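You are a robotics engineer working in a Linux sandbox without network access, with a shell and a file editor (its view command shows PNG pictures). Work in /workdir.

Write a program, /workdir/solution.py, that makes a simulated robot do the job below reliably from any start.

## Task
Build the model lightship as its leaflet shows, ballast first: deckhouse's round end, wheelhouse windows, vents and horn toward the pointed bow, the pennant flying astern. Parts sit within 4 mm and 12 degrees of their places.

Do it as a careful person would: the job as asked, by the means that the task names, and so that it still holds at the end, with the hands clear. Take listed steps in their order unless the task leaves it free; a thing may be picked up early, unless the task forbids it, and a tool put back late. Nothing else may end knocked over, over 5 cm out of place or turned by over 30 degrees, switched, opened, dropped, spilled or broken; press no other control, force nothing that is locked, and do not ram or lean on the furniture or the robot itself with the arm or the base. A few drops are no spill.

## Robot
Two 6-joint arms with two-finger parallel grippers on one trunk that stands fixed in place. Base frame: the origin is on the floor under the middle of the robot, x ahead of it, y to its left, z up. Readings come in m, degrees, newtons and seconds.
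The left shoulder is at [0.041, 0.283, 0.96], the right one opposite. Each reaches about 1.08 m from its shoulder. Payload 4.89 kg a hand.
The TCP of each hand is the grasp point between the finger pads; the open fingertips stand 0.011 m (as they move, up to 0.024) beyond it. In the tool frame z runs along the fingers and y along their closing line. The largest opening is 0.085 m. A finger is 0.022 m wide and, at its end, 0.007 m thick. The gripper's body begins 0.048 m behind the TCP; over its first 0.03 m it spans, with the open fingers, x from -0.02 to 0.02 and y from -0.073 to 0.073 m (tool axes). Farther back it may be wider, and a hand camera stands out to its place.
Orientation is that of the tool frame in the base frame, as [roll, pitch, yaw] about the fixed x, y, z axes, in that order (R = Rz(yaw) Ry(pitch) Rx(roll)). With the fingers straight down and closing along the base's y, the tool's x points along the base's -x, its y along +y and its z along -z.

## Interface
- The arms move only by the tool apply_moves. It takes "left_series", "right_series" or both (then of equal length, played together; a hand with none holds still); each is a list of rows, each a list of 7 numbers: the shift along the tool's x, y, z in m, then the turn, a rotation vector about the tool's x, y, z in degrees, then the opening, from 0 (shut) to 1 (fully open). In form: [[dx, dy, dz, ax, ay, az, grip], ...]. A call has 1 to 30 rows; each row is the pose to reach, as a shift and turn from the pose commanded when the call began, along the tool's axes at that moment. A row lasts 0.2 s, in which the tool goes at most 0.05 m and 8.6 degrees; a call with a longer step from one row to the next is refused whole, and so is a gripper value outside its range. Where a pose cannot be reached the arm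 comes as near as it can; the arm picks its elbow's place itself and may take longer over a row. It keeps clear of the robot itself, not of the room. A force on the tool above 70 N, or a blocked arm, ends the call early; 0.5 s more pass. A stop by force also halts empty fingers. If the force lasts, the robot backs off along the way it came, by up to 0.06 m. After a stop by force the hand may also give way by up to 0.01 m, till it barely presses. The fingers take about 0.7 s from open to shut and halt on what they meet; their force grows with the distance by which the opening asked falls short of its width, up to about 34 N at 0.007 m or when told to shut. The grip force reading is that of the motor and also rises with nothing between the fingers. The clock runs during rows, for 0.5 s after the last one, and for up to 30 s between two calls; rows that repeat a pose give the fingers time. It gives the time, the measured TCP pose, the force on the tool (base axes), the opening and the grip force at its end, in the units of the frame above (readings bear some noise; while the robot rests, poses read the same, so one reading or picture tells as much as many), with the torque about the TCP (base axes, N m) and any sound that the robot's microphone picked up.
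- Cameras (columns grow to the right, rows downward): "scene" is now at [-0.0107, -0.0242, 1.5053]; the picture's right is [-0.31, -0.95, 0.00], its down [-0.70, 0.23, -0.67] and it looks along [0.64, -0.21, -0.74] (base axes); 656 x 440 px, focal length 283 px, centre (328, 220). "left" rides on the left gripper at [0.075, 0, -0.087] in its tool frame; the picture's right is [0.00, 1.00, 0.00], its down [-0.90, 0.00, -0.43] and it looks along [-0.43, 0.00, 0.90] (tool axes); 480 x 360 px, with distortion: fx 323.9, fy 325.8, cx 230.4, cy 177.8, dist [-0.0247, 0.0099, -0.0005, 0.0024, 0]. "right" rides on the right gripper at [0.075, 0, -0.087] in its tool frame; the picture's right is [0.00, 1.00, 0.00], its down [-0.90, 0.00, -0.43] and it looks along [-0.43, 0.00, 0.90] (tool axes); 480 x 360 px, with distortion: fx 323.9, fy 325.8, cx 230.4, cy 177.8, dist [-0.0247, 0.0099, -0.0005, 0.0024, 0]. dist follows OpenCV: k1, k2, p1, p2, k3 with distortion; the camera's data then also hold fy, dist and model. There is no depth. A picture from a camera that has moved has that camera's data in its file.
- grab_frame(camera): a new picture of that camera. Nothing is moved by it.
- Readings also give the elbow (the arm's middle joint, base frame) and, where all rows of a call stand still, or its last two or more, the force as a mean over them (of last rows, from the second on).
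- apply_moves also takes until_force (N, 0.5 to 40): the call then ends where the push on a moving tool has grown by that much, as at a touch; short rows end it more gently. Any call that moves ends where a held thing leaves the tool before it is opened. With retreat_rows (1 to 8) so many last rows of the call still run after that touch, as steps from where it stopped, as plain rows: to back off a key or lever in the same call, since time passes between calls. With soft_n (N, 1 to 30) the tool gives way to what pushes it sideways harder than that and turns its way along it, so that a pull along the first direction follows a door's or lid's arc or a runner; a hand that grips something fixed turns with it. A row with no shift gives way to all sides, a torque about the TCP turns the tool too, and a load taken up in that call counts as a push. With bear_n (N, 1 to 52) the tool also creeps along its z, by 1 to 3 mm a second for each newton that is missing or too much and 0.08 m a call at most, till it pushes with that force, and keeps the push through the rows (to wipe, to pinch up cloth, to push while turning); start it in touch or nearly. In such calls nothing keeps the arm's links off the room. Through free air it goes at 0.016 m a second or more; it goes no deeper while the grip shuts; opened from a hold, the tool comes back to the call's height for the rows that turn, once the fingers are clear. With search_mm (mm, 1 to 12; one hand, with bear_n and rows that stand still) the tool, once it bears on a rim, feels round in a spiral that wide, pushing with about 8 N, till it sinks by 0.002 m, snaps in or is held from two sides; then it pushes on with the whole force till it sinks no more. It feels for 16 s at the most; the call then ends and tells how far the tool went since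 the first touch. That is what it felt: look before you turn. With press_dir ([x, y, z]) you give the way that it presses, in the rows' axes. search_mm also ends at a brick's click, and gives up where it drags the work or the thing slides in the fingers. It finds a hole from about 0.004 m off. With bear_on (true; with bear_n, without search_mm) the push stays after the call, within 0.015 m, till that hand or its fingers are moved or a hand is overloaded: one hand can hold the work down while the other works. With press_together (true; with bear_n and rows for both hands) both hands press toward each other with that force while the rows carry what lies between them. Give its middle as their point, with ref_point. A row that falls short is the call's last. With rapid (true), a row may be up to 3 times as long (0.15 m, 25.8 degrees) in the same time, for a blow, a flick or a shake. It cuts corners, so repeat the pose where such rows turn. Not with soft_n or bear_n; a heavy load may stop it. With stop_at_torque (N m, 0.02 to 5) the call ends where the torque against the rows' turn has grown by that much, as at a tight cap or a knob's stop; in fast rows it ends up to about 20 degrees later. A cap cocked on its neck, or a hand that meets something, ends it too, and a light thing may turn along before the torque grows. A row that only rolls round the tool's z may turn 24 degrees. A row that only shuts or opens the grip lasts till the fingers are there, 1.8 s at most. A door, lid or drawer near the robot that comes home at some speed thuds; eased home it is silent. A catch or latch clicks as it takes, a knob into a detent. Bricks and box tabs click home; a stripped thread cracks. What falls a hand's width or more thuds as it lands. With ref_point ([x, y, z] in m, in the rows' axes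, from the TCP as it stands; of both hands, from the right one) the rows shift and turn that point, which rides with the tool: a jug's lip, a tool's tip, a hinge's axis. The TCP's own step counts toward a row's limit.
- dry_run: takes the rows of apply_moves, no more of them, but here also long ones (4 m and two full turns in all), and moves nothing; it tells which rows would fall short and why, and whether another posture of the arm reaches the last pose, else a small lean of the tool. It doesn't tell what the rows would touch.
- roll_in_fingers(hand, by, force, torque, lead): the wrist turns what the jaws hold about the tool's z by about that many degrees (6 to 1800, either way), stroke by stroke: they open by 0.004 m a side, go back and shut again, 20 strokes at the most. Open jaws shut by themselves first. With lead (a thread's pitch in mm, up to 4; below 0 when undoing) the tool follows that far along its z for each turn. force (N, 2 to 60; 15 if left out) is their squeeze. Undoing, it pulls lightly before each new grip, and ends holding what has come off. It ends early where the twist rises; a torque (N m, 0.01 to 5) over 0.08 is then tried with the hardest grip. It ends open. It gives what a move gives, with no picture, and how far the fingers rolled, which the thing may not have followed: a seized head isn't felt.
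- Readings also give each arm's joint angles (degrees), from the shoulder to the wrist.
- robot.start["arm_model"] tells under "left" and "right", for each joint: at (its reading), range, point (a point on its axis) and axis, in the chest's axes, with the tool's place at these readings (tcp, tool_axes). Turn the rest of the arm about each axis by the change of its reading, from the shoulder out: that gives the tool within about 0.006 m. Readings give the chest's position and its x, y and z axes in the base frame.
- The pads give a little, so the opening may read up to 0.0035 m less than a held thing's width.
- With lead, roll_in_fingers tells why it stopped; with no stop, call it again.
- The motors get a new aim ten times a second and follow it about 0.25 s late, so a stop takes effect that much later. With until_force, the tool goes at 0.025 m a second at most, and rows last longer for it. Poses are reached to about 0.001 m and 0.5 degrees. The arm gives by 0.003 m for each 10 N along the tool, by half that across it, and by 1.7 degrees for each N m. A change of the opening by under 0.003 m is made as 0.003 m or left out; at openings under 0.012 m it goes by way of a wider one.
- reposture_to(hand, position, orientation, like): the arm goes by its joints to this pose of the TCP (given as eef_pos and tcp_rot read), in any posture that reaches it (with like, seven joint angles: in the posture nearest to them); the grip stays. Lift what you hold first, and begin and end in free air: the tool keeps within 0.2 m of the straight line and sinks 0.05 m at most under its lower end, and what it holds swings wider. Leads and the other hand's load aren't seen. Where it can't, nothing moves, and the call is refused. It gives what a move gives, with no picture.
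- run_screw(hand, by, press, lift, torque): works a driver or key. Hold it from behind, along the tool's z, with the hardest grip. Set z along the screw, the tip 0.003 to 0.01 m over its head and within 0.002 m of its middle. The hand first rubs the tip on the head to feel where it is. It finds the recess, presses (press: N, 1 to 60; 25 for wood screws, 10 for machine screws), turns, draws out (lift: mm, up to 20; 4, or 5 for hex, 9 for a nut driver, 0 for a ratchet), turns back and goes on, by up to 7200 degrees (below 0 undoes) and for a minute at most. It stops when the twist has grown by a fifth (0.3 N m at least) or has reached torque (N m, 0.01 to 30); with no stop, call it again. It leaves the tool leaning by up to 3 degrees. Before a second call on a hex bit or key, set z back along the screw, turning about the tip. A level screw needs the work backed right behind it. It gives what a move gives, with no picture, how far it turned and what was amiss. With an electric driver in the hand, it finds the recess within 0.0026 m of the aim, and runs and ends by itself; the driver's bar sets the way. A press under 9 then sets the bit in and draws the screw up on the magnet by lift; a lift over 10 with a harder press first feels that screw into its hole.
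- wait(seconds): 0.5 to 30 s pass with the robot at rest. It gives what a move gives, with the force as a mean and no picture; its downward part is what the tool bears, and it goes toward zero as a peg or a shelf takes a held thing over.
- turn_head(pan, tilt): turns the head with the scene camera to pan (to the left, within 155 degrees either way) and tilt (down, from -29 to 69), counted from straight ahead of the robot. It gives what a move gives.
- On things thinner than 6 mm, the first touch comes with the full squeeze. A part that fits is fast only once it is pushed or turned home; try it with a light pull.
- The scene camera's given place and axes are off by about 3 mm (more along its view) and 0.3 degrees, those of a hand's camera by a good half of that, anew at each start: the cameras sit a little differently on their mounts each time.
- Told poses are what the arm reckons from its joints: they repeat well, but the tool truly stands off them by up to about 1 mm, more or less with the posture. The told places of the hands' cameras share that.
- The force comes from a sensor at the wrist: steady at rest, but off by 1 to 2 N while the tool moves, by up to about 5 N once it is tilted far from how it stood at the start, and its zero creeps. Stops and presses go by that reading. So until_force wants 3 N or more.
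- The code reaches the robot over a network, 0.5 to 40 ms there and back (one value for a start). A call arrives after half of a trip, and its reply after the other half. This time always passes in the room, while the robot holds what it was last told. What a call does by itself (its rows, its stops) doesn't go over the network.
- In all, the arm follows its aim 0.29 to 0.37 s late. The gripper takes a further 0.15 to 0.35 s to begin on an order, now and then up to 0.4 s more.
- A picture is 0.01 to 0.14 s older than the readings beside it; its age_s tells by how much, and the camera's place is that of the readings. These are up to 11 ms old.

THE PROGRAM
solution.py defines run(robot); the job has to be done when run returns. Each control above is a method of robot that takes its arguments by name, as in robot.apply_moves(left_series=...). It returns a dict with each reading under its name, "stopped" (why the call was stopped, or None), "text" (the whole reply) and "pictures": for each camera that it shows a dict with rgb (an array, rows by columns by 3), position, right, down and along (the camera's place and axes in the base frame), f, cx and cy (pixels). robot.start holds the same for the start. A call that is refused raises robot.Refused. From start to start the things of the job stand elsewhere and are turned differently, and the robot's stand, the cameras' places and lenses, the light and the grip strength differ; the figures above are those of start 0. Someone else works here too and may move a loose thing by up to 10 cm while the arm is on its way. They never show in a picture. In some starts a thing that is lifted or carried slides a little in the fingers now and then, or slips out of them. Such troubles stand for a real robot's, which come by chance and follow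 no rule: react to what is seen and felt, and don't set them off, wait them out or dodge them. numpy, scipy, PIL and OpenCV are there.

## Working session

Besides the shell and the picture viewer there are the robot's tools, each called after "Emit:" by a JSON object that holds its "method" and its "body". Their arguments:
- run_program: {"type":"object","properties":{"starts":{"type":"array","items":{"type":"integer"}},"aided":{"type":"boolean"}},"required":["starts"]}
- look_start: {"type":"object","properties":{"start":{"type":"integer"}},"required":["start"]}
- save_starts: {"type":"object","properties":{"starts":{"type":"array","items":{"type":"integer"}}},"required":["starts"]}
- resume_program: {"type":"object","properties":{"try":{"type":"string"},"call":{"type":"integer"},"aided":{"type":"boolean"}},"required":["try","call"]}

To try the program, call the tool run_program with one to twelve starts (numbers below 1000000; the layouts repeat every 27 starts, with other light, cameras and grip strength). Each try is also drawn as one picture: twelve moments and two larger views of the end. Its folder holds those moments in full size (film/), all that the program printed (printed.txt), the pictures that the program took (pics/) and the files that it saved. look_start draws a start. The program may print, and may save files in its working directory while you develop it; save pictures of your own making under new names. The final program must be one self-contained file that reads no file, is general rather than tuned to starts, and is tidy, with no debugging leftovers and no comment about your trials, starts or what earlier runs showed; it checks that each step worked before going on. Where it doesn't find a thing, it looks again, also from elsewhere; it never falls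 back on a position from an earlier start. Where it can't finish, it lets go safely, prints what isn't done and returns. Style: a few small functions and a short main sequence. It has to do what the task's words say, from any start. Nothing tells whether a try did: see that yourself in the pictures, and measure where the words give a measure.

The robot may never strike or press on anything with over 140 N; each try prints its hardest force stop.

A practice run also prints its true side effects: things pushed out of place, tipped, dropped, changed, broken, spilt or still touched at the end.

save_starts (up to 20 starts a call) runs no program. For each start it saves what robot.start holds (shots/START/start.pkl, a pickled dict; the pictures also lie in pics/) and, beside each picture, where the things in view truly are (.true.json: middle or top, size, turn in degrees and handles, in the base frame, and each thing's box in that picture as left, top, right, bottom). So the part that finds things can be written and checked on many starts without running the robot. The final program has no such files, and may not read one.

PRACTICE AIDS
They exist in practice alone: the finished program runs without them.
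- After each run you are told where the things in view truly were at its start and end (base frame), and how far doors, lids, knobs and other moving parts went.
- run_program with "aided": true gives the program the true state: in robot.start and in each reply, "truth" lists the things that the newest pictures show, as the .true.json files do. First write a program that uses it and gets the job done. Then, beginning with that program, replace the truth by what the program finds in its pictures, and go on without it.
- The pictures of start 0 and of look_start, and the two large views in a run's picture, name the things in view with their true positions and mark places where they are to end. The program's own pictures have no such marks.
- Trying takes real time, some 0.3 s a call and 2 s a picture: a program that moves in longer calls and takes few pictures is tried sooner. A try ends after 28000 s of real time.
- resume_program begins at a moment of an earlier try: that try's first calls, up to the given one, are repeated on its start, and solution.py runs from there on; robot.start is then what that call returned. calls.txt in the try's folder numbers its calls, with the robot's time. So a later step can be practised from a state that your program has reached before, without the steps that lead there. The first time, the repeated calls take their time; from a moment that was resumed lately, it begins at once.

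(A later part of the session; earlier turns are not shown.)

```bash
cd /workdir; python3 - <<'E'
import json,glob,collections
seen=collections.defaultdict(list)
for f in sorted(glob.glob('shots/*/pics/*.true.json')):
    d=json.load(open(f))
    for t in d['things']:
        if 'size' not in t or t['name'] not in ['ballast block','deckhouse','blue pennant','skylight','mast','lifeboat','cowl vent','ship funnel','wheelhouse','fog horn','windlass','masthead lantern']:
            seen[t['name']].append((f,t))
for n,l in seen.items():
    print(n,len(l))
    for f,t in l[:4]: print('  ',f,t)
E
cat > solution.py <<'E'
import numpy as np, pickle
def run(robot):
    print(robot.start.get('truth'))
    r=robot.grab_frame(camera='scene')
    print(r.keys()); print(r['text'])
    print([a for a in dir(robot) if not a.startswith('_')])
E
```

```text
lightship hull 66
   shots/1/pics/000_left.true.json {'name': 'lightship hull', 'centre': [0.798, -0.014, 0.791], 'size': [0.42, 0.1, 0.091], 'yaw': -92.0, 'tilt': 0, 'foot_top_z': [0.746, 0.837], 'box': [-18, 193, 199, 288]}
   shots/1/pics/000_right.true.json {'name': 'lightship hull', 'centre': [0.798, -0.014, 0.791], 'size': [0.42, 0.1, 0.091], 'yaw': -92.0, 'tilt': 0, 'foot_top_z': [0.746, 0.837], 'box': [235, 192, 482, 277]}
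   shots/1/pics/000_scene.true.json {'name': 'lightship hull', 'centre': [0.798, -0.014, 0.791], 'size': [0.42, 0.1, 0.091], 'yaw': -92.0, 'tilt': 0, 'foot_top_z': [0.746, 0.837], 'box': [259, 178, 390, 217]}
   shots/11/pics/000_left.true.json {'name': 'lightship hull', 'centre': [0.775, 0.008, 0.791], 'size': [0.42, 0.1, 0.091], 'yaw': -94.0, 'tilt': 0, 'foot_top_z': [0.746, 0.837], 'box': [-18, 217, 244, 316]}
blue child t-shirt 18
   shots/10/pics/000_left.true.json {'name': 'blue child t-shirt', 'centre': [0.776, 0.582, 0.762], 'corners': [[0.729, 0.702, 0.745], [0.665, 0.572, 0.755], [0.773, 0.486, 0.757], [0.884, 0.605, 0.75]], 'top_z': 0.805, 'own_corners': [[0.724, 0.562, 0.743], [0.781, 0.587, 0.742], [0.804, 0.518, 0.741], [0.741, 0.699, 0.741]], 'lies_open': 0.22, 'neck': [0.824, 0.613, 0.742], 'box': [318, 120, 482, 261]}
   shots/10/pics/000_right.true.json {'name': 'blue child t-shirt', 'centre': [0.776, 0.582, 0.762], 'corners': [[0.729, 0.702, 0.745], [0.665, 0.572, 0.755], [0.773, 0.486, 0.757], [0.884, 0.605, 0.75]], 'top_z': 0.805, 'own_corners': [[0.724, 0.562, 0.743], [0.781, 0.587, 0.742], [0.804, 0.518, 0.741], [0.741, 0.699, 0.741]], 'lies_open': 0.22, 'neck': [0.824, 0.613, 0.742]}
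   shots/10/pics/000_scene.true.json {'name': 'blue child t-shirt', 'centre': [0.776, 0.582, 0.762], 'corners': [[0.729, 0.702, 0.745], [0.665, 0.572, 0.755], [0.773, 0.486, 0.757], [0.884, 0.605, 0.75]], 'top_z': 0.805, 'own_corners': [[0.724, 0.562, 0.743], [0.781, 0.587, 0.742], [0.804, 0.518, 0.741], [0.741, 0.699, 0.741]], 'lies_open': 0.22, 'neck': [0.824, 0.613, 0.742], 'box': [172, 188, 224, 224]}
   shots/14/pics/000_left.true.json {'name': 'blue child t-shirt', 'centre': [0.756, 0.353, 0.762], 'corners': [[0.713, 0.474, 0.745], [0.645, 0.347, 0.755], [0.75, 0.258, 0.757], [0.865, 0.373, 0.75]], 'top_z': 0.805, 'own_corners': [[0.704, 0.335, 0.743], [0.761, 0.358, 0.742], [0.782, 0.288, 0.741], [0.725, 0.472, 0.741]], 'lies_open': 0.22, 'neck': [0.805, 0.383, 0.742], 'box': [314, 146, 482, 284]}
lightship project board 6
   shots/13/pics/000_left.true.json {'name': 'lightship project board', 'centre': [0.822, 0.084, 0.753], 'size': [0.84, 0.52, 0.026], 'yaw': -90.0, 'tilt': 0, 'foot_top_z': [0.74, 0.766], 'box': [-17, 15, 411, 349]}
   shots/13/pics/000_right.true.json {'name': 'lightship project board', 'centre': [0.822, 0.084, 0.753], 'size': [0.84, 0.52, 0.026], 'yaw': -90.0, 'tilt': 0, 'foot_top_z': [0.74, 0.766], 'box': [76, 113, 482, 365]}
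   shots/13/pics/000_scene.true.json {'name': 'lightship project board', 'centre': [0.822, 0.084, 0.753], 'size': [0.84, 0.52, 0.026], 'yaw': -90.0, 'tilt': 0, 'foot_top_z': [0.74, 0.766], 'box': [137, 209, 417, 322]}
   shots/14/pics/000_left.true.json {'name': 'lightship project board', 'centre': [0.777, -0.202, 0.753], 'size': [0.84, 0.52, 0.026], 'yaw': -96.0, 'tilt': 0, 'foot_top_z': [0.74, 0.766], 'box': [-17, 38, 315, 366]}
```

Emit:
{"method": "run_program", "body": {"starts": [1], "aided": true}}

```text
start 1: the program ran to its end; ended at 0 s after 1 calls; force stops 0; side effects: none; picture: runs/004_start1/film.png
truly, at the start (base frame, m): ballast block middle [0.599, 0.132, 0.761], turned 12.0 degrees; deckhouse middle [0.793, -0.441, 0.761], turned 96.0 degrees; blue pennant middle [0.647, 0.28, 0.783], turned -55.0 degrees; skylight middle [0.942, 0.251, 0.762], turned 66.0 degrees; mast middle [0.689, 0.36, 0.814], turned -92.0 degrees; lifeboat middle [0.642, -0.009, 0.762], turned 32.0 degrees; cowl vent middle [0.711, 0.198, 0.77], turned -110.0 degrees; ship funnel middle [0.574, -0.318, 0.776], turned -32.0 degrees; cowl vent middle [0.623, 0.229, 0.77], turned -132.0 degrees; wheelhouse middle [0.617, -0.178, 0.763], turned 6.0 degrees; mast middle [0.666, -0.39, 0.815], turned -92.0 degrees; fog horn middle [0.715, -0.28, 0.756], turned -92.0 degrees; windlass middle [0.755, -0.272, 0.765], turned 12.0 degrees; masthead lantern middle [0.959, 0.309, 0.764], turned 113.0 degrees; masthead lantern middle [0.86, 0.303, 0.764], turned -134.0 degrees; lightship hull middle [0.798, -0.014, 0.791], turned -92.0 degrees
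truly, at the end (base frame, m): ballast block middle [0.599, 0.132, 0.761], turned 12.0 degrees; deckhouse middle [0.793, -0.441, 0.761], turned 96.0 degrees; blue pennant middle [0.647, 0.28, 0.783], turned -55.0 degrees; skylight middle [0.942, 0.251, 0.762], turned 66.0 degrees; mast middle [0.689, 0.36, 0.814], turned -92.0 degrees; lifeboat middle [0.642, -0.009, 0.762], turned 32.0 degrees; cowl vent middle [0.711, 0.198, 0.77], turned -110.0 degrees; ship funnel middle [0.574, -0.318, 0.776], turned -32.0 degrees; cowl vent middle [0.623, 0.229, 0.77], turned -132.0 degrees; wheelhouse middle [0.617, -0.178, 0.763], turned 6.0 degrees; mast middle [0.666, -0.39, 0.815], turned -92.0 degrees; fog horn middle [0.715, -0.28, 0.756], turned -92.0 degrees; windlass middle [0.755, -0.272, 0.765], turned 12.0 degrees; masthead lantern middle [0.959, 0.309, 0.764], turned 113.0 degrees; masthead lantern middle [0.86, 0.303, 0.764], turned -134.0 degrees; lightship hull middle [0.798, -0.014, 0.791], turned -92.0 degrees
[{'name': 'ballast block', 'centre': [0.599, 0.132, 0.761], 'size': [0.06, 0.026, 0.032], 'yaw': 12.0, 'tilt': 11, 'foot_top_z': [0.74, 0.783]}, {'name': 'deckhouse', 'centre': [0.793, -0.441, 0.761], 'size': [0.17, 0.05, 0.03], 'yaw': 96.0, 'tilt': 4, 'foot_top_z': [0.74, 0.781]}, {'name': 'blue pennant', 'centre': [0.647, 0.28, 0.783], 'size': [0.04, 0.012, 0.074], 'yaw': -55.0, 'tilt': 0, 'foot_top_z': [0.746, 0.82]}, {'name': 'skylight', 'centre': [0.942, 0.251, 0.762], 'size': [0.034, 0.03, 0.032], 'yaw': 66.0, 'tilt': 0, 'foot_top_z': [0.746, 0.778]}, {'name': 'mast', 'centre': [0.689, 0.36, 0.814], 'size': [0.016, 0.016, 0.133], 'yaw': -92.0, 'tilt': 0, 'foot_top_z': [0.748, 0.881]}, {'name': 'lifeboat', 'centre': [0.642, -0.009, 0.762], 'size':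 [0.048, 0.021, 0.032], 'yaw': 32.0, 'tilt': 0, 'foot_top_z': [0.746, 0.777]}, {'name': 'cowl vent', 'centre': [0.711, 0.198, 0.77], 'size': [0.015, 0.018, 0.049], 'yaw': -110.0, 'tilt': 0, 'foot_top_z': [0.746, 0.795]}, {'name': 'ship funnel', 'centre': [0.574, -0.318, 0.776], 'size': [0.023, 0.023, 0.072], 'yaw': -32.0, 'tilt': 0, 'foot_top_z': [0.74, 0.812]}, {'name': 'cowl vent', 'centre': [0.623, 0.229, 0.77], 'size': [0.015, 0.018, 0.049], 'yaw': -132.0, 'tilt': 0, 'foot_top_z': [0.746, 0.795]}, {'name': 'wheelhouse', 'centre': [0.617, -0.178, 0.763], 'size': [0.036, 0.04, 0.048], 'yaw': 6.0, 'tilt': 86, 'foot_top_z': [0.743, 0.783]}, {'name': 'mast', 'centre': [0.666, -0.39, 0.815], 'size': [0.016, 0.016, 0.133], 'yaw': -92.0, 'tilt': 0, 'foot_top_z': [0.748, 0.881]}, {'name': 'fog horn', 'centre': [0.715, -0.28, 0.756], 'size': [0.028, 0.018, 0.034], 'yaw': -92.0, 'tilt': 43, 'foot_top_z': [0.734, 0.778]}, {'name': 'windlass', 'centre': [0.755, -0.272, 0.765], 'size': [0.022, 0.026, 0.037], 'yaw': 12.0, 'tilt': 0, 'foot_top_z': [0.746, 0.783]}, {'name': 'masthead lantern', 'centre': [0.959, 0.309, 0.764], 'size': [0.024, 0.024, 0.037], 'yaw': 113.0, 'tilt': 0, 'foot_top_z': [0.746, 0.783]}, {'name': 'masthead lantern', 'centre': [0.86, 0.303, 0.764], 'size': [0.024, 0.024, 0.037], 'yaw': -134.0, 'tilt': 0, 'foot_top_z': [0.746, 0.783]}, {'name': 'lightship hull', 'centre': [0.798, -0.014, 0.791], 'size': [0.42, 0.1, 0.091], 'yaw': -92.0, 'tilt': 0, 'foot_top_z': [0.746, 0.837]}]
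dict_keys(['stopped', 'text', 'taken', 'truth', 'pictures'])
taken
['Refused', 'start']
```

View /workdir/runs/004_start1/film.png

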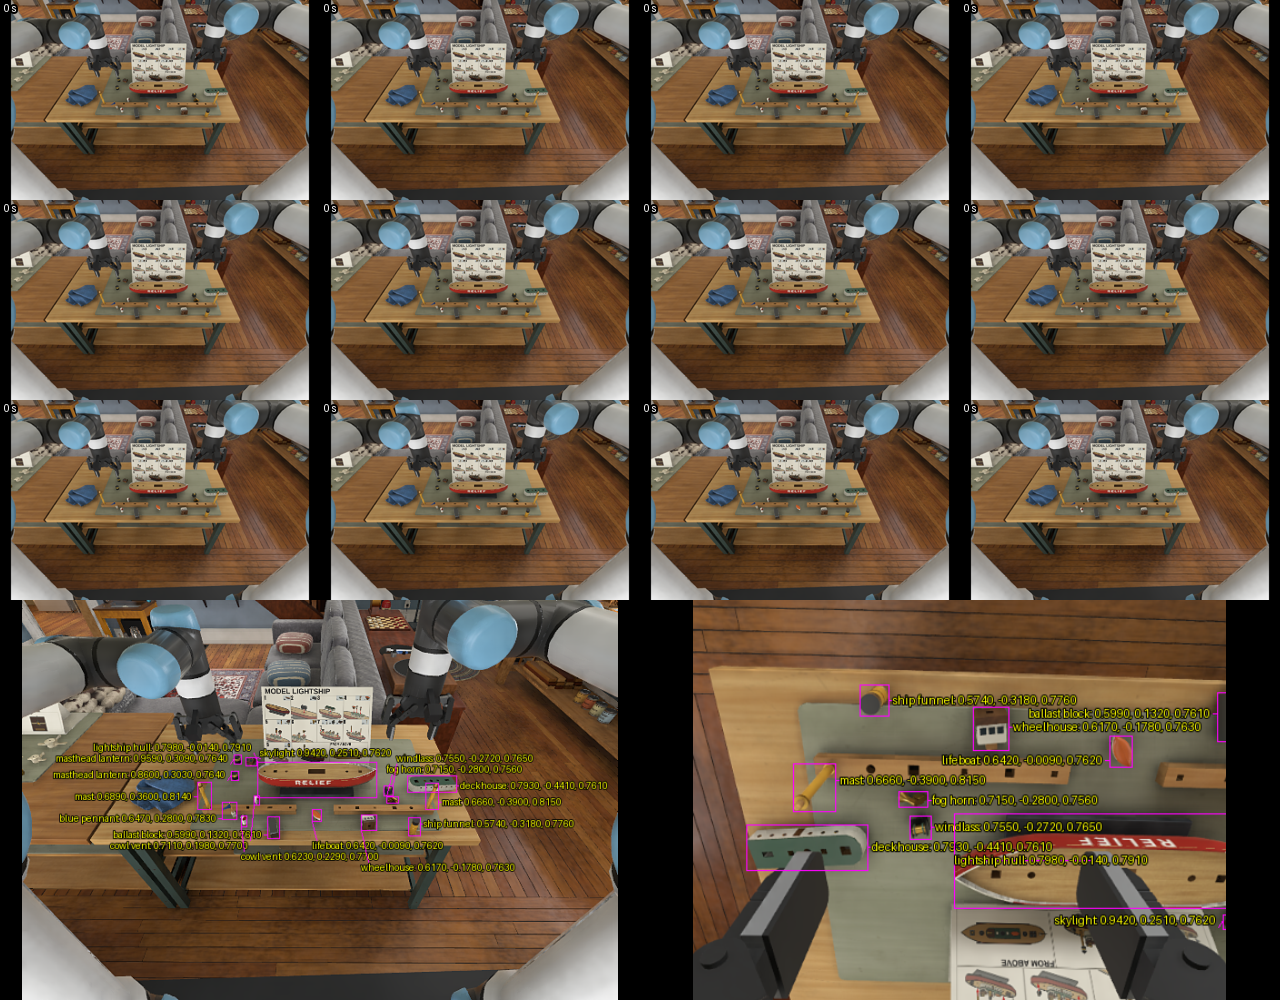

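```bash
cd /workdir; ls -R runs/004_start1; cat runs/004_start1/calls.txt; python3 -c "
from PIL import Image; import glob
for f in glob.glob('runs/004_start1/film/*')[:20]: print(f, Image.open(f).size)"
```

```text
runs/004_start1:
calls.txt
film
film.png
pics
printed.txt
solution.py

runs/004_start1/film:
00_0s.png
01_0s.png
02_0s.png
03_0s.png
04_0s.png
05_0s.png
06_0s.png
07_0s.png
08_0s.png
09_0s.png
10_0s.png
11_0s.png

runs/004_start1/pics:
000_left.json
000_left.png
000_right.json
000_right.png
000_scene.json
000_scene.png
001_scene.json
001_scene.png
1 0.0 s grab_frame
runs/004_start1/film/01_0s.png (640, 400)
runs/004_start1/film/11_0s.png (640, 400)
runs/004_start1/film/09_0s.png (640, 400)
runs/004_start1/film/03_0s.png (640, 400)
runs/004_start1/film/06_0s.png (640, 400)
runs/004_start1/film/02_0s.png (640, 400)
runs/004_start1/film/00_0s.png (640, 400)
runs/004_start1/film/04_0s.png (640, 400)
runs/004_start1/film/10_0s.png (640, 400)
runs/004_start1/film/08_0s.png (640, 400)
runs/004_start1/film/07_0s.png (640, 400)
runs/004_start1/film/05_0s.png (640, 400)
```

```bash
cd /workdir; mkdir -p dev; cat > dev/mv.py <<'E'
import numpy as np, time
from scipy.spatial.transform import Rotation as Rot
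def rpy(a): return Rot.from_euler('xyz',a,degrees=True).as_matrix()
class Arm:
    def __init__(s,robot,side):
        s.robot=robot; s.side=side; s.r=robot.start; s.sync(robot.start); s.g=robot.start[side+'_grip_width']/0.085; s.g=min(s.g,1)
    def sync(s,r):
        s.p=np.array(r[s.side+'_eef_pos']); s.R=rpy(r[s.side+'_tcp_rot'])
    def go(s,p,R=None,g=None,step=0.045,astep=8,hold=0,**kw):
        R=s.R if R is None else R; g=s.g if g is None else g
        p=np.array(p,float)
        d=s.R.T@(p-s.p); w=Rot.from_matrix(s.R.T@R).as_rotvec(degrees=True)
        n=int(max(1,np.ceil(np.linalg.norm(d)/step),np.ceil(np.linalg.norm(w)/astep)))
        if n>28:
            s.go((s.p+p)/2,s.R@Rot.from_rotvec(w/2,degrees=True).as_matrix(),g,step,astep)
            return s.go(p,R,g,step,astep,hold,**kw)
        rows=[[*(d*k/n),*(w*k/n),g] for k in range(1,n+1)]
        rows+=[rows[-1]]*hold
        rows=[[float(x) for x in r] for r in rows]
        r=s.robot.apply_moves(**{s.side+'_series':rows},**kw)
        s.r=r; s.g=g
        s.p=p; s.R=R
        if r['stopped'] or np.linalg.norm(np.array(r[s.side+'_eef_pos'])-p)>0.004:
            print('stopped',r['stopped'],p,r[s.side+'_eef_pos']); s.sync(r)
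        return r
    def look(s,target,dist,az=0,el=64.5):
        # camera looks at target; az = heading of the view, el = down angle
        R=down(az)@Rot.from_euler('y',-(64.5-el),degrees=True).as_matrix()
        along=R@np.array([-0.43,0,0.903])
        cam=np.array(target)-along*dist
        s.go(cam-R@np.array([0.075,0,-0.087]),R)
        return s.robot.grab_frame(camera=s.side)['pictures'][s.side]
def down(az): return Rot.from_euler('z',az,degrees=True).as_matrix()@np.diag([-1.,1,-1])
E
cat > solution.py <<'E'
import sys,os,time
print(os.getcwd(), os.listdir('.'), os.path.exists('/workdir/dev/mv.py'))
sys.path.insert(0,'/workdir/dev')
from mv import *
def run(robot):
    L=Arm(robot,'left'); R=Arm(robot,'right')
    t=time.time()
    r=L.go(L.p+[0,0.15,0]); print(r['text'], r.keys(), time.time()-t)
    for tg,d in [((0.98,-0.02,0.88),0.42),((1.02,0.06,0.93),0.27),((1.02,-0.12,0.93),0.27),((0.96,-0.12,0.83),0.25),((0.96,0.06,0.83),0.25)]:
        t=time.time()
        p=R.look(tg,d,0,35); print(p['position'],p['along'],R.p,time.time()-t)
    for y in (0.1,-0.014,-0.13):
        p=R.look((0.78,y,0.83),0.2,0,80)
    print(R.r['text'])
E
```

```text
(no output)
```

Emit:
{"method": "run_program", "body": {"starts": [1]}}

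```text
start 1: the program ran to its end; ended at 15 s after 17 calls; force stops 0; side effects: none; picture: runs/005_start1/film.png
truly, at the start (base frame, m): ballast block middle [0.599, 0.132, 0.761], turned 12.0 degrees; deckhouse middle [0.793, -0.441, 0.761], turned 96.0 degrees; blue pennant middle [0.647, 0.28, 0.783], turned -55.0 degrees; skylight middle [0.942, 0.251, 0.762], turned 66.0 degrees; mast middle [0.689, 0.36, 0.814], turned -92.0 degrees; lifeboat middle [0.642, -0.009, 0.762], turned 32.0 degrees; cowl vent middle [0.711, 0.198, 0.77], turned -110.0 degrees; ship funnel middle [0.574, -0.318, 0.776], turned -32.0 degrees; cowl vent middle [0.623, 0.229, 0.77], turned -132.0 degrees; wheelhouse middle [0.617, -0.178, 0.763], turned 6.0 degrees; mast middle [0.666, -0.39, 0.815], turned -92.0 degrees; fog horn middle [0.715, -0.28, 0.756], turned -92.0 degrees; windlass middle [0.755, -0.272, 0.765], turned 12.0 degrees; masthead lantern middle [0.959, 0.309, 0.764], turned 113.0 degrees; masthead lantern middle [0.86, 0.303, 0.764], turned -134.0 degrees; lightship hull middle [0.798, -0.014, 0.791], turned -92.0 degrees
truly, at the end (base frame, m): ballast block middle [0.599, 0.132, 0.761], turned 12.0 degrees; blue pennant middle [0.647, 0.28, 0.783], turned -55.0 degrees; skylight middle [0.942, 0.251, 0.762], turned 66.0 degrees; mast middle [0.689, 0.36, 0.814], turned -92.0 degrees; lifeboat middle [0.642, -0.009, 0.762], turned 32.0 degrees; cowl vent middle [0.711, 0.198, 0.77], turned -110.0 degrees; ship funnel middle [0.574, -0.318, 0.776], turned -32.0 degrees; cowl vent middle [0.623, 0.229, 0.77], turned -132.0 degrees; wheelhouse middle [0.617, -0.178, 0.763], turned 6.0 degrees; fog horn middle [0.715, -0.28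, 0.756], turned -92.0 degrees; windlass middle [0.755, -0.272, 0.765], turned 12.0 degrees; masthead lantern middle [0.959, 0.309, 0.764], turned 113.0 degrees; masthead lantern middle [0.86, 0.303, 0.764], turned -134.0 degrees; lightship hull middle [0.798, -0.014, 0.791], turned -92.0 degrees; lightship project board middle [0.858, -0.015, 0.753], turned -92.0 degrees; lightship leaflet middle [1.014, -0.02, 0.879], turned -92.0 degrees
_grasp_force: 0.1
left_joint angles: [-11.3, 4.6, 0.0, 95.2, 99.8, 89.8, -11.3]
left_elbow: [0.095, 0.4199, 1.3842]
right_eef_pos: [0.5708, -0.2292, 1.1266]
right_tcp_rot: [179.9, 0.0, -180.0]
right_force: [0.0, -0.1, -0.1]
right_wrist_torque: [0.01, 0.01, 0.0]
right_grip_width: 0.0853
right_grasp_force: 0.0
right_joint angles: [6.2, 4.9, 0.0, 87.2, 92.2, 89.9, 6.3]
right_elbow: [0.096, -0.4088, 1.3828]
left joints allow a turn about the tool's z of: [160.0, -180.0]
chest position: [-0.0001, 0.0, 0.9601]
chest axes: [[1.0, 0.0001, 0.0001], [-0.0001, 1.0, 0.0], [-0.0001, 0.0, 1.0]]
head pan, tilt: [-1.8, 45.8] dict_keys(['stopped', 'text', 'clock', 'left_eef_pos', 'left_tcp_rot', 'left_force', 'left_wrist_torque', 'left_grip_width', 'left_grasp_force', 'left_joint angles', 'left_elbow', 'right_eef_pos', 'right_tcp_rot', 'right_force', 'right_wrist_torque', 'right_grip_width', 'right_grasp_force', 'right_joint angles', 'right_elbow', "left joints allow a turn about the tool's z of", 'chest position', 'chest axes', 'head pan, tilt', 'pictures']) 0.8762922286987305
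[ 0.6364 -0.0199  1.1211] [ 0.8168  0.0014 -0.577 ] [ 0.74417473 -0.02        1.08237023] 1.7315871715545654
[0.7991 0.06   1.0848] [ 8.179e-01 -3.000e-04 -5.754e-01] [0.90701144 0.06       1.04624187] 1.6745190620422363
[ 0.7988 -0.1209  1.0847] [ 0.8186  0.0009 -0.5744] [ 0.90701144 -0.12        1.04624187] 1.3430395126342773
[ 0.7551 -0.1203  0.973 ] [ 8.195e-01  1.000e-04 -5.731e-01] [ 0.86338967 -0.12        0.93475809] 1.177213191986084
[0.7557 0.0603 0.9734] [ 0.8174 -0.002  -0.576 ] [0.86338967 0.06       0.93475809] 1.1910178661346436
stopped None [0.79441358 0.1        0.92313543] [0.8227, 0.0837, 0.9278]
clock: 14.5
left_eef_pos: [0.5971, 0.3886, 1.0745]
left_tcp_rot: [180.0, 0.0, 179.9]
left_force: [0.3, 0.1, 0.0]
left_wrist_torque: [-0.03, 0.06, -0.02]
left_grip_width: 0.0853
left_grasp_force: 0.1
left_joint angles: [-11.1, 4.7, 0.0, 95.1, 99.8, 90.0, -11.1]
left_elbow: [0.0961, 0.4199, 1.384]
right_eef_pos: [0.7936, -0.1308, 0.9234]
right_tcp_rot: [179.9, -15.5, -179.8]
right_force: [-0.1, 0.6, -0.7]
right_wrist_torque: [-0.09, 0.03, 0.03]
right_grip_width: 0.0853
right_grasp_force: 0.2
right_joint angles: [10.8, 55.5, 0.0, 37.1, 77.4, 87.1, 10.3]
right_elbow: [0.4031, -0.348, 1.2009]
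right joints allow a turn about the tool's z of: [160.0, -180.0]
chest position: [-0.0001, 0.0, 0.9601]
chest axes: [[1.0, -0.0002, 0.0], [0.0002, 1.0, 0.0], [0.0, 0.0, 1.0]]
head pan, tilt: [-1.8, 45.8]
```

```bash
cd /workdir; head -12 runs/005_start1/printed.txt; ls runs/005_start1/pics; cat runs/005_start1/calls.txt; cat > dev/mont.py <<'E'
import sys,cv2,numpy as np
out=sys.argv[1]; cols=int(sys.argv[2]); sc=float(sys.argv[3])
ims=[]
for f in sys.argv[4:]:
    im=cv2.imread(f); im=cv2.resize(im,None,fx=sc,fy=sc,interpolation=cv2.INTER_CUBIC if sc>1 else cv2.INTER_AREA)
    cv2.putText(im,f.split('/')[-1],(3,12),0,0.4,(0,255,255),1); ims.append(im)
h=max(i.shape[0] for i in ims); w=max(i.shape[1] for i in ims)
M=np.zeros((h*((len(ims)+cols-1)//cols),w*cols,3),np.uint8)
for k,i in enumerate(ims): M[k//cols*h:k//cols*h+i.shape[0],k%cols*w:k%cols*w+i.shape[1]]=i
cv2.imwrite(out,M)
E
python3 dev/mont.py /tmp/m.png 2 2 $(ls runs/005_start1/pics/*_right.png | sed -n 2,5p); python3 dev/mont.py /tmp/m2.png 2 2 $(ls runs/005_start1/pics/*_right.png | sed -n 6,9p)
```

```text
/workdir/runs/005_start1 ['.link', 'solution.py', 'printed.txt', 'pics'] True
clock: 1.5
left_eef_pos: [0.5965, 0.3897, 1.0749]
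left_tcp_rot: [-179.8, 0.0, 180.0]
left_force: [-0.2, -0.1, -0.2]
left_wrist_torque: [0.01, -0.01, 0.0]
left_grip_width: 0.0853
left_grasp_force: 0.1
left_joint angles: [-11.3, 4.6, 0.0, 95.2, 99.8, 89.8, -11.3]
left_elbow: [0.095, 0.4199, 1.3842]
right_eef_pos: [0.5708, -0.2292, 1.1266]
right_tcp_rot: [179.9, 0.0, -180.0]
000_left.json
000_left.png
000_right.json
000_right.png
000_scene.json
000_scene.png
003_right.json
003_right.png
006_right.json
006_right.png
008_right.json
008_right.png
010_right.json
010_right.png
012_right.json
012_right.png
015_right.json
015_right.png
017_right.json
017_right.png
019_right.json
019_right.png
1 1.5 s apply_moves
2 3.7 s apply_moves
3 3.7 s grab_frame
4 5.5 s apply_moves
5 5.6 s grab_frame
6 7.2 s apply_moves
7 7.2 s grab_frame
8 8.5 s apply_moves
9 8.5 s grab_frame
10 9.9 s apply_moves
11 9.9 s grab_frame
12 11.4 s apply_moves
13 11.4 s grab_frame
14 13.1 s apply_moves
15 13.1 s grab_frame
16 14.5 s apply_moves
17 14.5 s grab_frame
```

View /tmp/m.png

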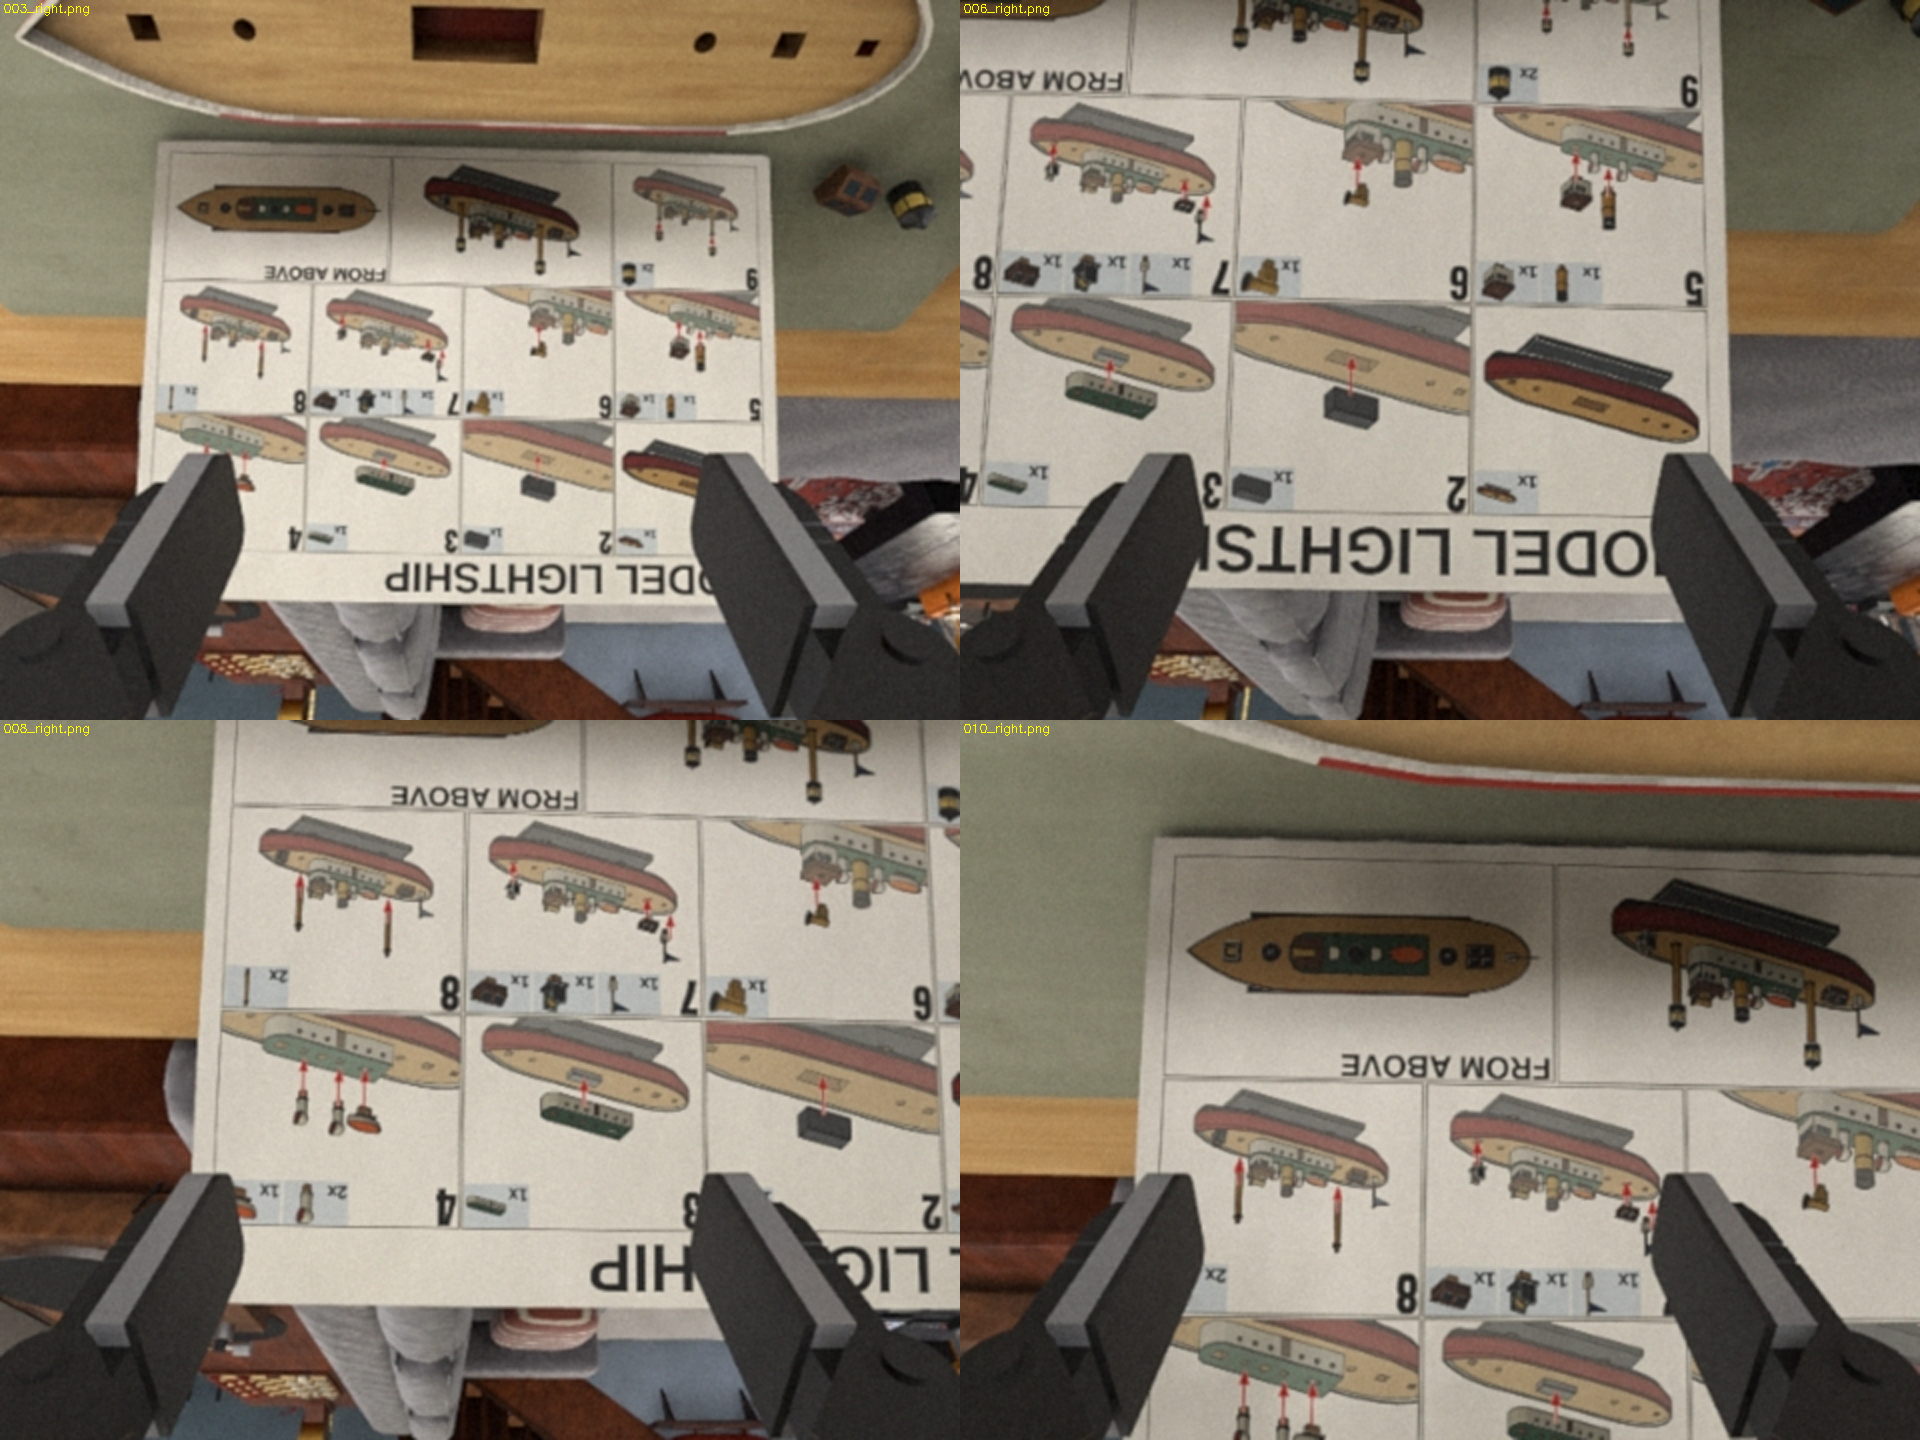

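View /tmp/m2.png

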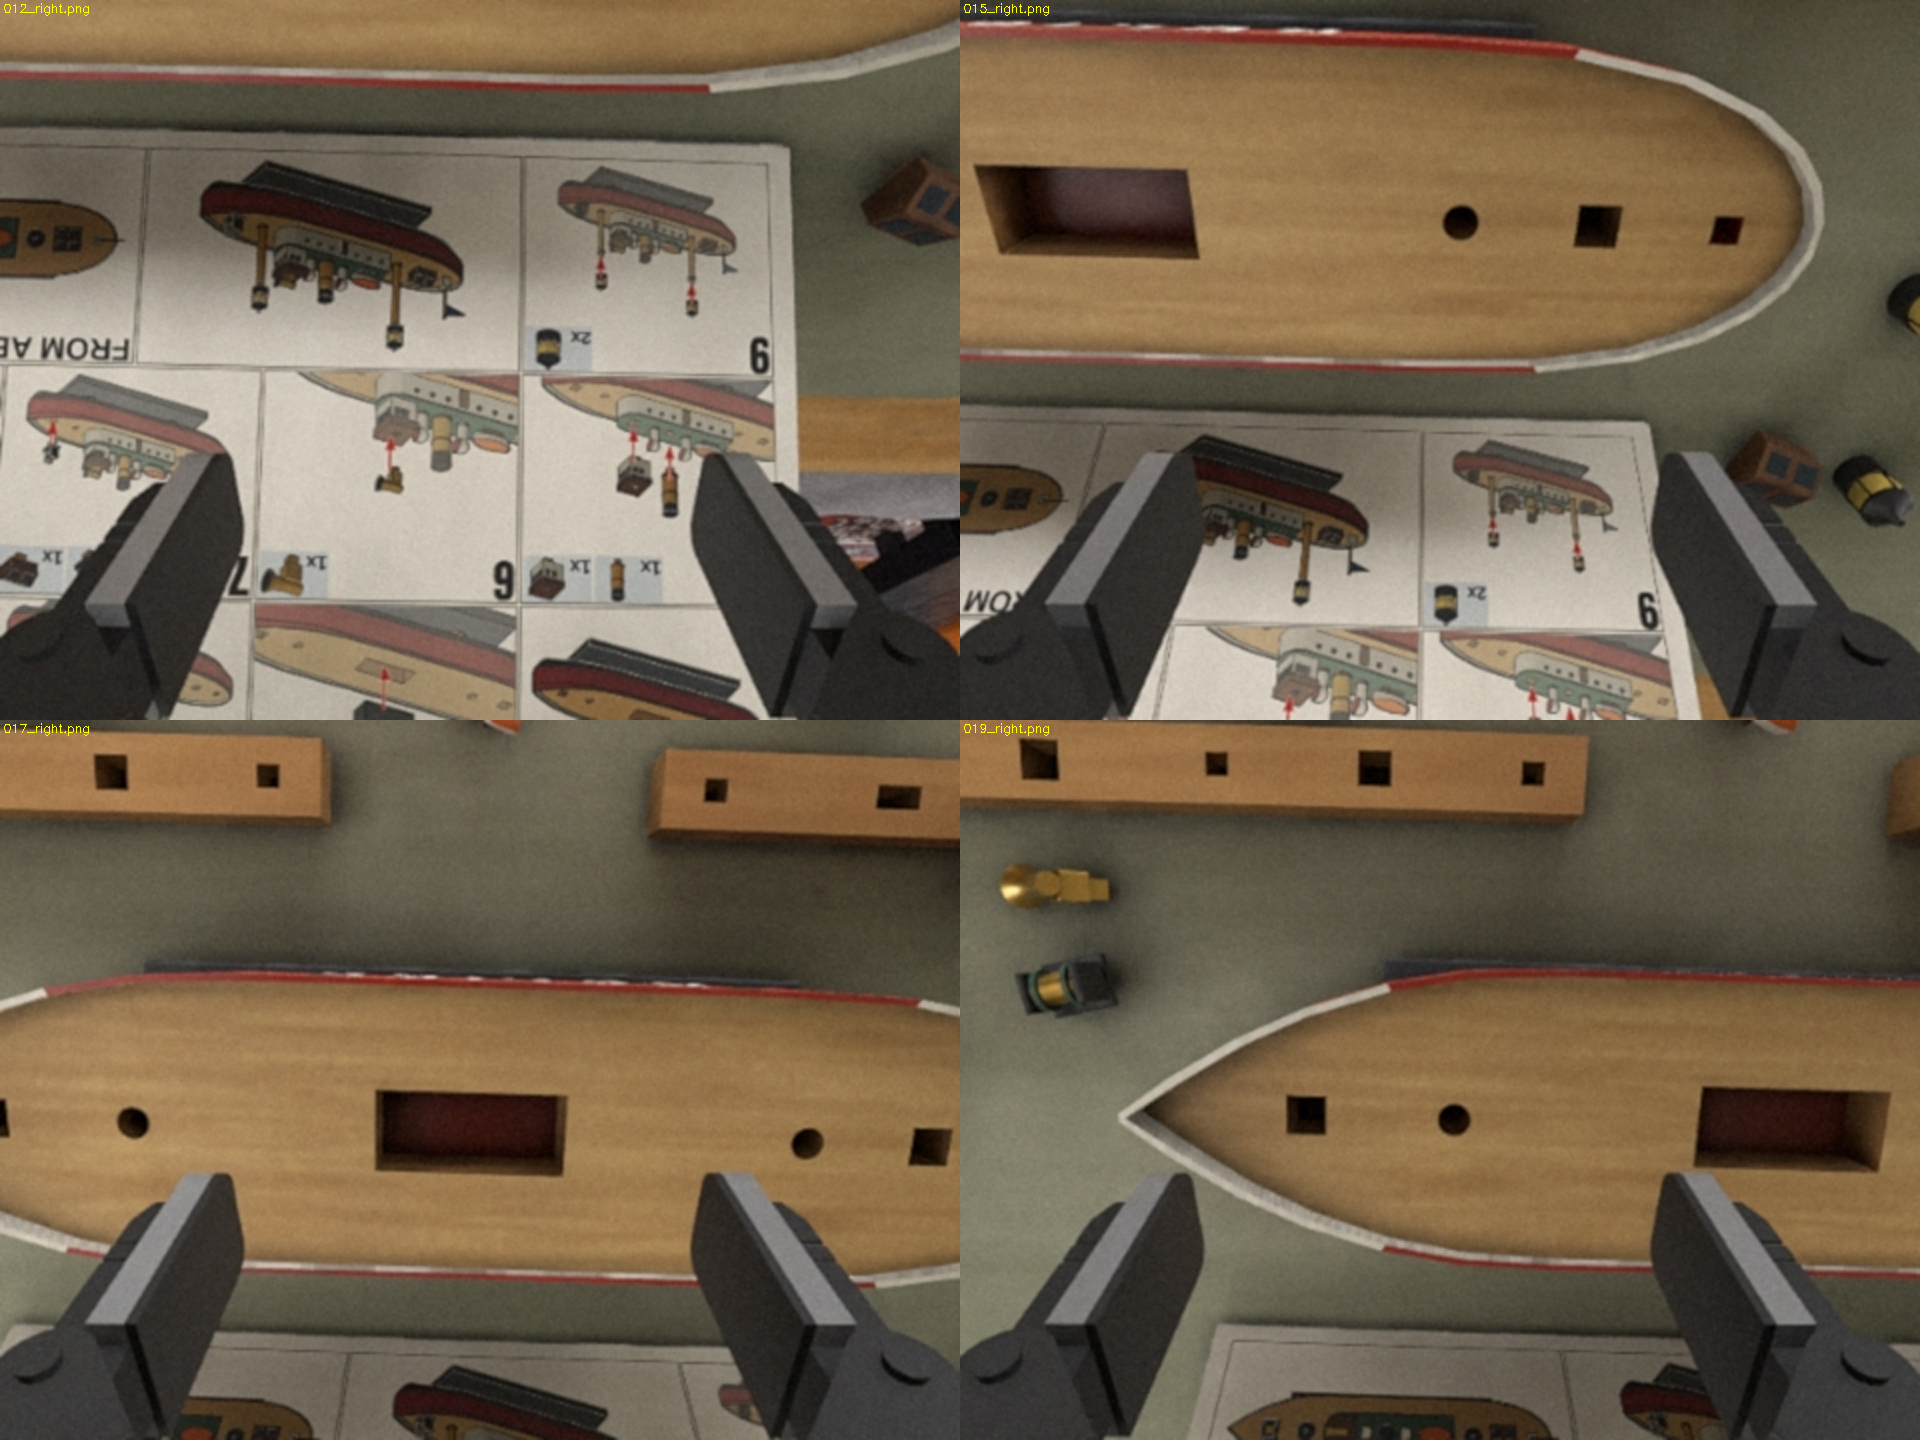

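```bash
cd /workdir; cat > solution.py <<'E'
import sys,os,time,pickle
sys.path.insert(0,'/workdir/dev')
from mv import *
def run(robot):
    A={'left':Arm(robot,'left'),'right':Arm(robot,'right')}
    A['left'].go([0.45,0.5,1.1]); A['right'].go([0.45,-0.5,1.1])
    out=[]
    for t in robot.start['truth']:
        if 'size' not in t or 'lightship' in t['name']: continue
        c=np.array(t['centre']); a=A['left' if c[1]>0 else 'right']
        d=0.15 if t['name'] not in('deckhouse','mast') else 0.2
        a.go([c[0]-0.05,c[1],1.0],down(0))
        for az,el in [(0,90),(0,35),(-60,45),(-120,50),(60,45),(120,50)]:
            if c[0]>0.85 and abs(az)>100: continue
            a.go([a.p[0],a.p[1],0.95],down(az*0.5))
            a.go([c[0],c[1],0.95],down(az))
            p=a.look(c,d,az,el); out.append((t,az,el,a.side,p))
        a.go([a.p[0],a.p[1],1.0]);a.go([a.p[0],a.p[1],1.0],down(0))
        a.go([0.5,0.45*np.sign(c[1]),1.05])
    pickle.dump(out,open('views.pkl','wb'))
E
cat > dev/crops.py <<'E'
import sys,pickle,cv2,numpy as np
V=pickle.load(open(sys.argv[1],'rb')); names=sys.argv[2].split(',')
ims=[]
for t,az,el,side,p in V:
    if not any(n in t['name'] for n in names): continue
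    d=np.array(t['centre'])-p['position']; z=d@p['along']
    u=p['cx']+p['f']*(d@p['right'])/z; v=p['cy']+p['fy']*(d@p['down'])/z
    r=p['f']*max(t['size'])*0.75/z
    S=320; k=S/2/r
    M=np.array([[-k,0,S/2+k*u],[0,-k,S/2+k*v]])
    im=cv2.warpAffine(p['rgb'][...,::-1],M,(S,S),flags=cv2.INTER_CUBIC)
    cv2.putText(im,f"{t['name'][:9]} az{az-t['yaw']:.0f} el{el} t{t['tilt']}",(3,12),0,0.45,(0,255,255),1); ims.append(im)
cols=6
M=np.zeros((S*((len(ims)+cols-1)//cols),S*cols,3),np.uint8)
for k,i in enumerate(ims): M[k//cols*S:k//cols*S+S,k%cols*S:k%cols*S+S]=i
cv2.imwrite('/tmp/m.png',M)
E
```

```text
(no output)
```

Emit:
{"method": "run_program", "body": {"starts": [10], "aided": true}}

```text
start 10: the program ran to its end; ended at 589 s after 422 calls; force stops 0; side effects: none; picture: runs/006_start10/film.png
truly, at the start (base frame, m): ballast block middle [0.607, 0.255, 0.762], turned -137.0 degrees; deckhouse middle [0.75, -0.329, 0.761], turned -98.0 degrees; blue pennant middle [0.592, 0.311, 0.783], turned -30.0 degrees; skylight middle [0.553, 0.142, 0.756], turned -112.0 degrees; mast middle [0.662, 0.41, 0.814], turned -94.0 degrees; lifeboat middle [0.623, 0.032, 0.762], turned 105.0 degrees; cowl vent middle [0.692, 0.216, 0.77], turned -23.0 degrees; ship funnel middle [0.525, -0.286, 0.776], turned -39.0 degrees; cowl vent middle [0.566, -0.249, 0.77], turned 176.0 degrees; wheelhouse middle [0.557, -0.177, 0.77], turned -29.0 degrees; mast middle [0.608, -0.339, 0.815], turned -94.0 degrees; fog horn middle [0.536, 0.092, 0.747], turned -126.0 degrees; windlass middle [0.684, -0.246, 0.765], turned 136.0 degrees; masthead lantern middle [0.707, 0.289, 0.764], turned -177.0 degrees; masthead lantern middle [0.83, 0.269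, 0.764], turned 180.0 degrees; blue child t-shirt middle [0.776, 0.582, 0.762], its own corners (two of the hem, then the upper outer ends) [[0.724, 0.562, 0.743], [0.781, 0.587, 0.742], [0.804, 0.518, 0.741], [0.741, 0.699, 0.741]], the middle of its top edge [0.824, 0.613, 0.742], 22% lying open
truly, at the end (base frame, m): ballast block middle [0.607, 0.254, 0.762], turned -135.0 degrees; deckhouse middle [0.749, -0.328, 0.761], turned -98.0 degrees; blue pennant middle [0.614, 0.346, 0.752], turned -27.0 degrees; skylight middle [0.553, 0.142, 0.756], turned -112.0 degrees; mast middle [0.662, 0.409, 0.814], turned -94.0 degrees; lifeboat middle [0.623, 0.032, 0.762], turned 105.0 degrees; ship funnel middle [0.525, -0.285, 0.776], turned -42.0 degrees; cowl vent middle [0.566, -0.249, 0.77], turned 176.0 degrees; wheelhouse middle [0.557, -0.178, 0.77], turned -29.0 degrees; mast middle [0.608, -0.339, 0.815], turned -94.0 degrees; fog horn middle [0.536, 0.092, 0.747], turned -126.0 degrees; windlass middle [0.684, -0.246, 0.765], turned 136.0 degrees; masthead lantern middle [0.678, 0.246, 0.764], turned -172.0 degrees; masthead lantern middle [0.83, 0.269, 0.764], turned 180.0 degrees; blue child t-shirt middle [0.776, 0.582, 0.762], its own corners (two of the hem, then the upper outer ends) [[0.724, 0.562, 0.743], [0.781, 0.587, 0.742], [0.804, 0.518, 0.741], [0.741, 0.699, 0.741]], the middle of its top edge [0.824, 0.613, 0.742], 22% lying open
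stopped None [0.72233541 0.216      0.80920989] [0.7259, 0.211, 0.8348]
stopped None [0.7259 0.211  0.95  ] [0.7241, 0.208, 0.9238]
stopped None [0.69298268 0.21770205 0.81953574] [0.6971, 0.2155, 0.8347]
stopped None [0.6971 0.2155 0.95  ] [0.6979, 0.2152, 0.9351]
stopped None [0.6888624  0.21056551 0.81917595] [0.6934, 0.2092, 0.8356]
stopped None [0.6934 0.2092 0.95  ] [0.6936, 0.208, 0.9328]
stopped None [0.69298268 0.21429795 0.81953574] [0.6977, 0.2163, 0.8389]
stopped None [0.6977 0.2163 1.    ] [0.7024, 0.2176, 0.981]
stopped None [0.73733541 0.289      0.80320989] [0.7355, 0.2937, 0.8147]
stopped None [0.7355 0.2937 0.95  ] [0.739, 0.2837, 0.9378]
stopped None [0.86033541 0.269      0.80320989] [0.859, 0.2682, 0.8105]
```

```bash
cd /workdir; python3 dev/crops.py runs/006_start10/views.pkl ballast,deckhouse,pennant,skylight
```

```text
(no output)
```

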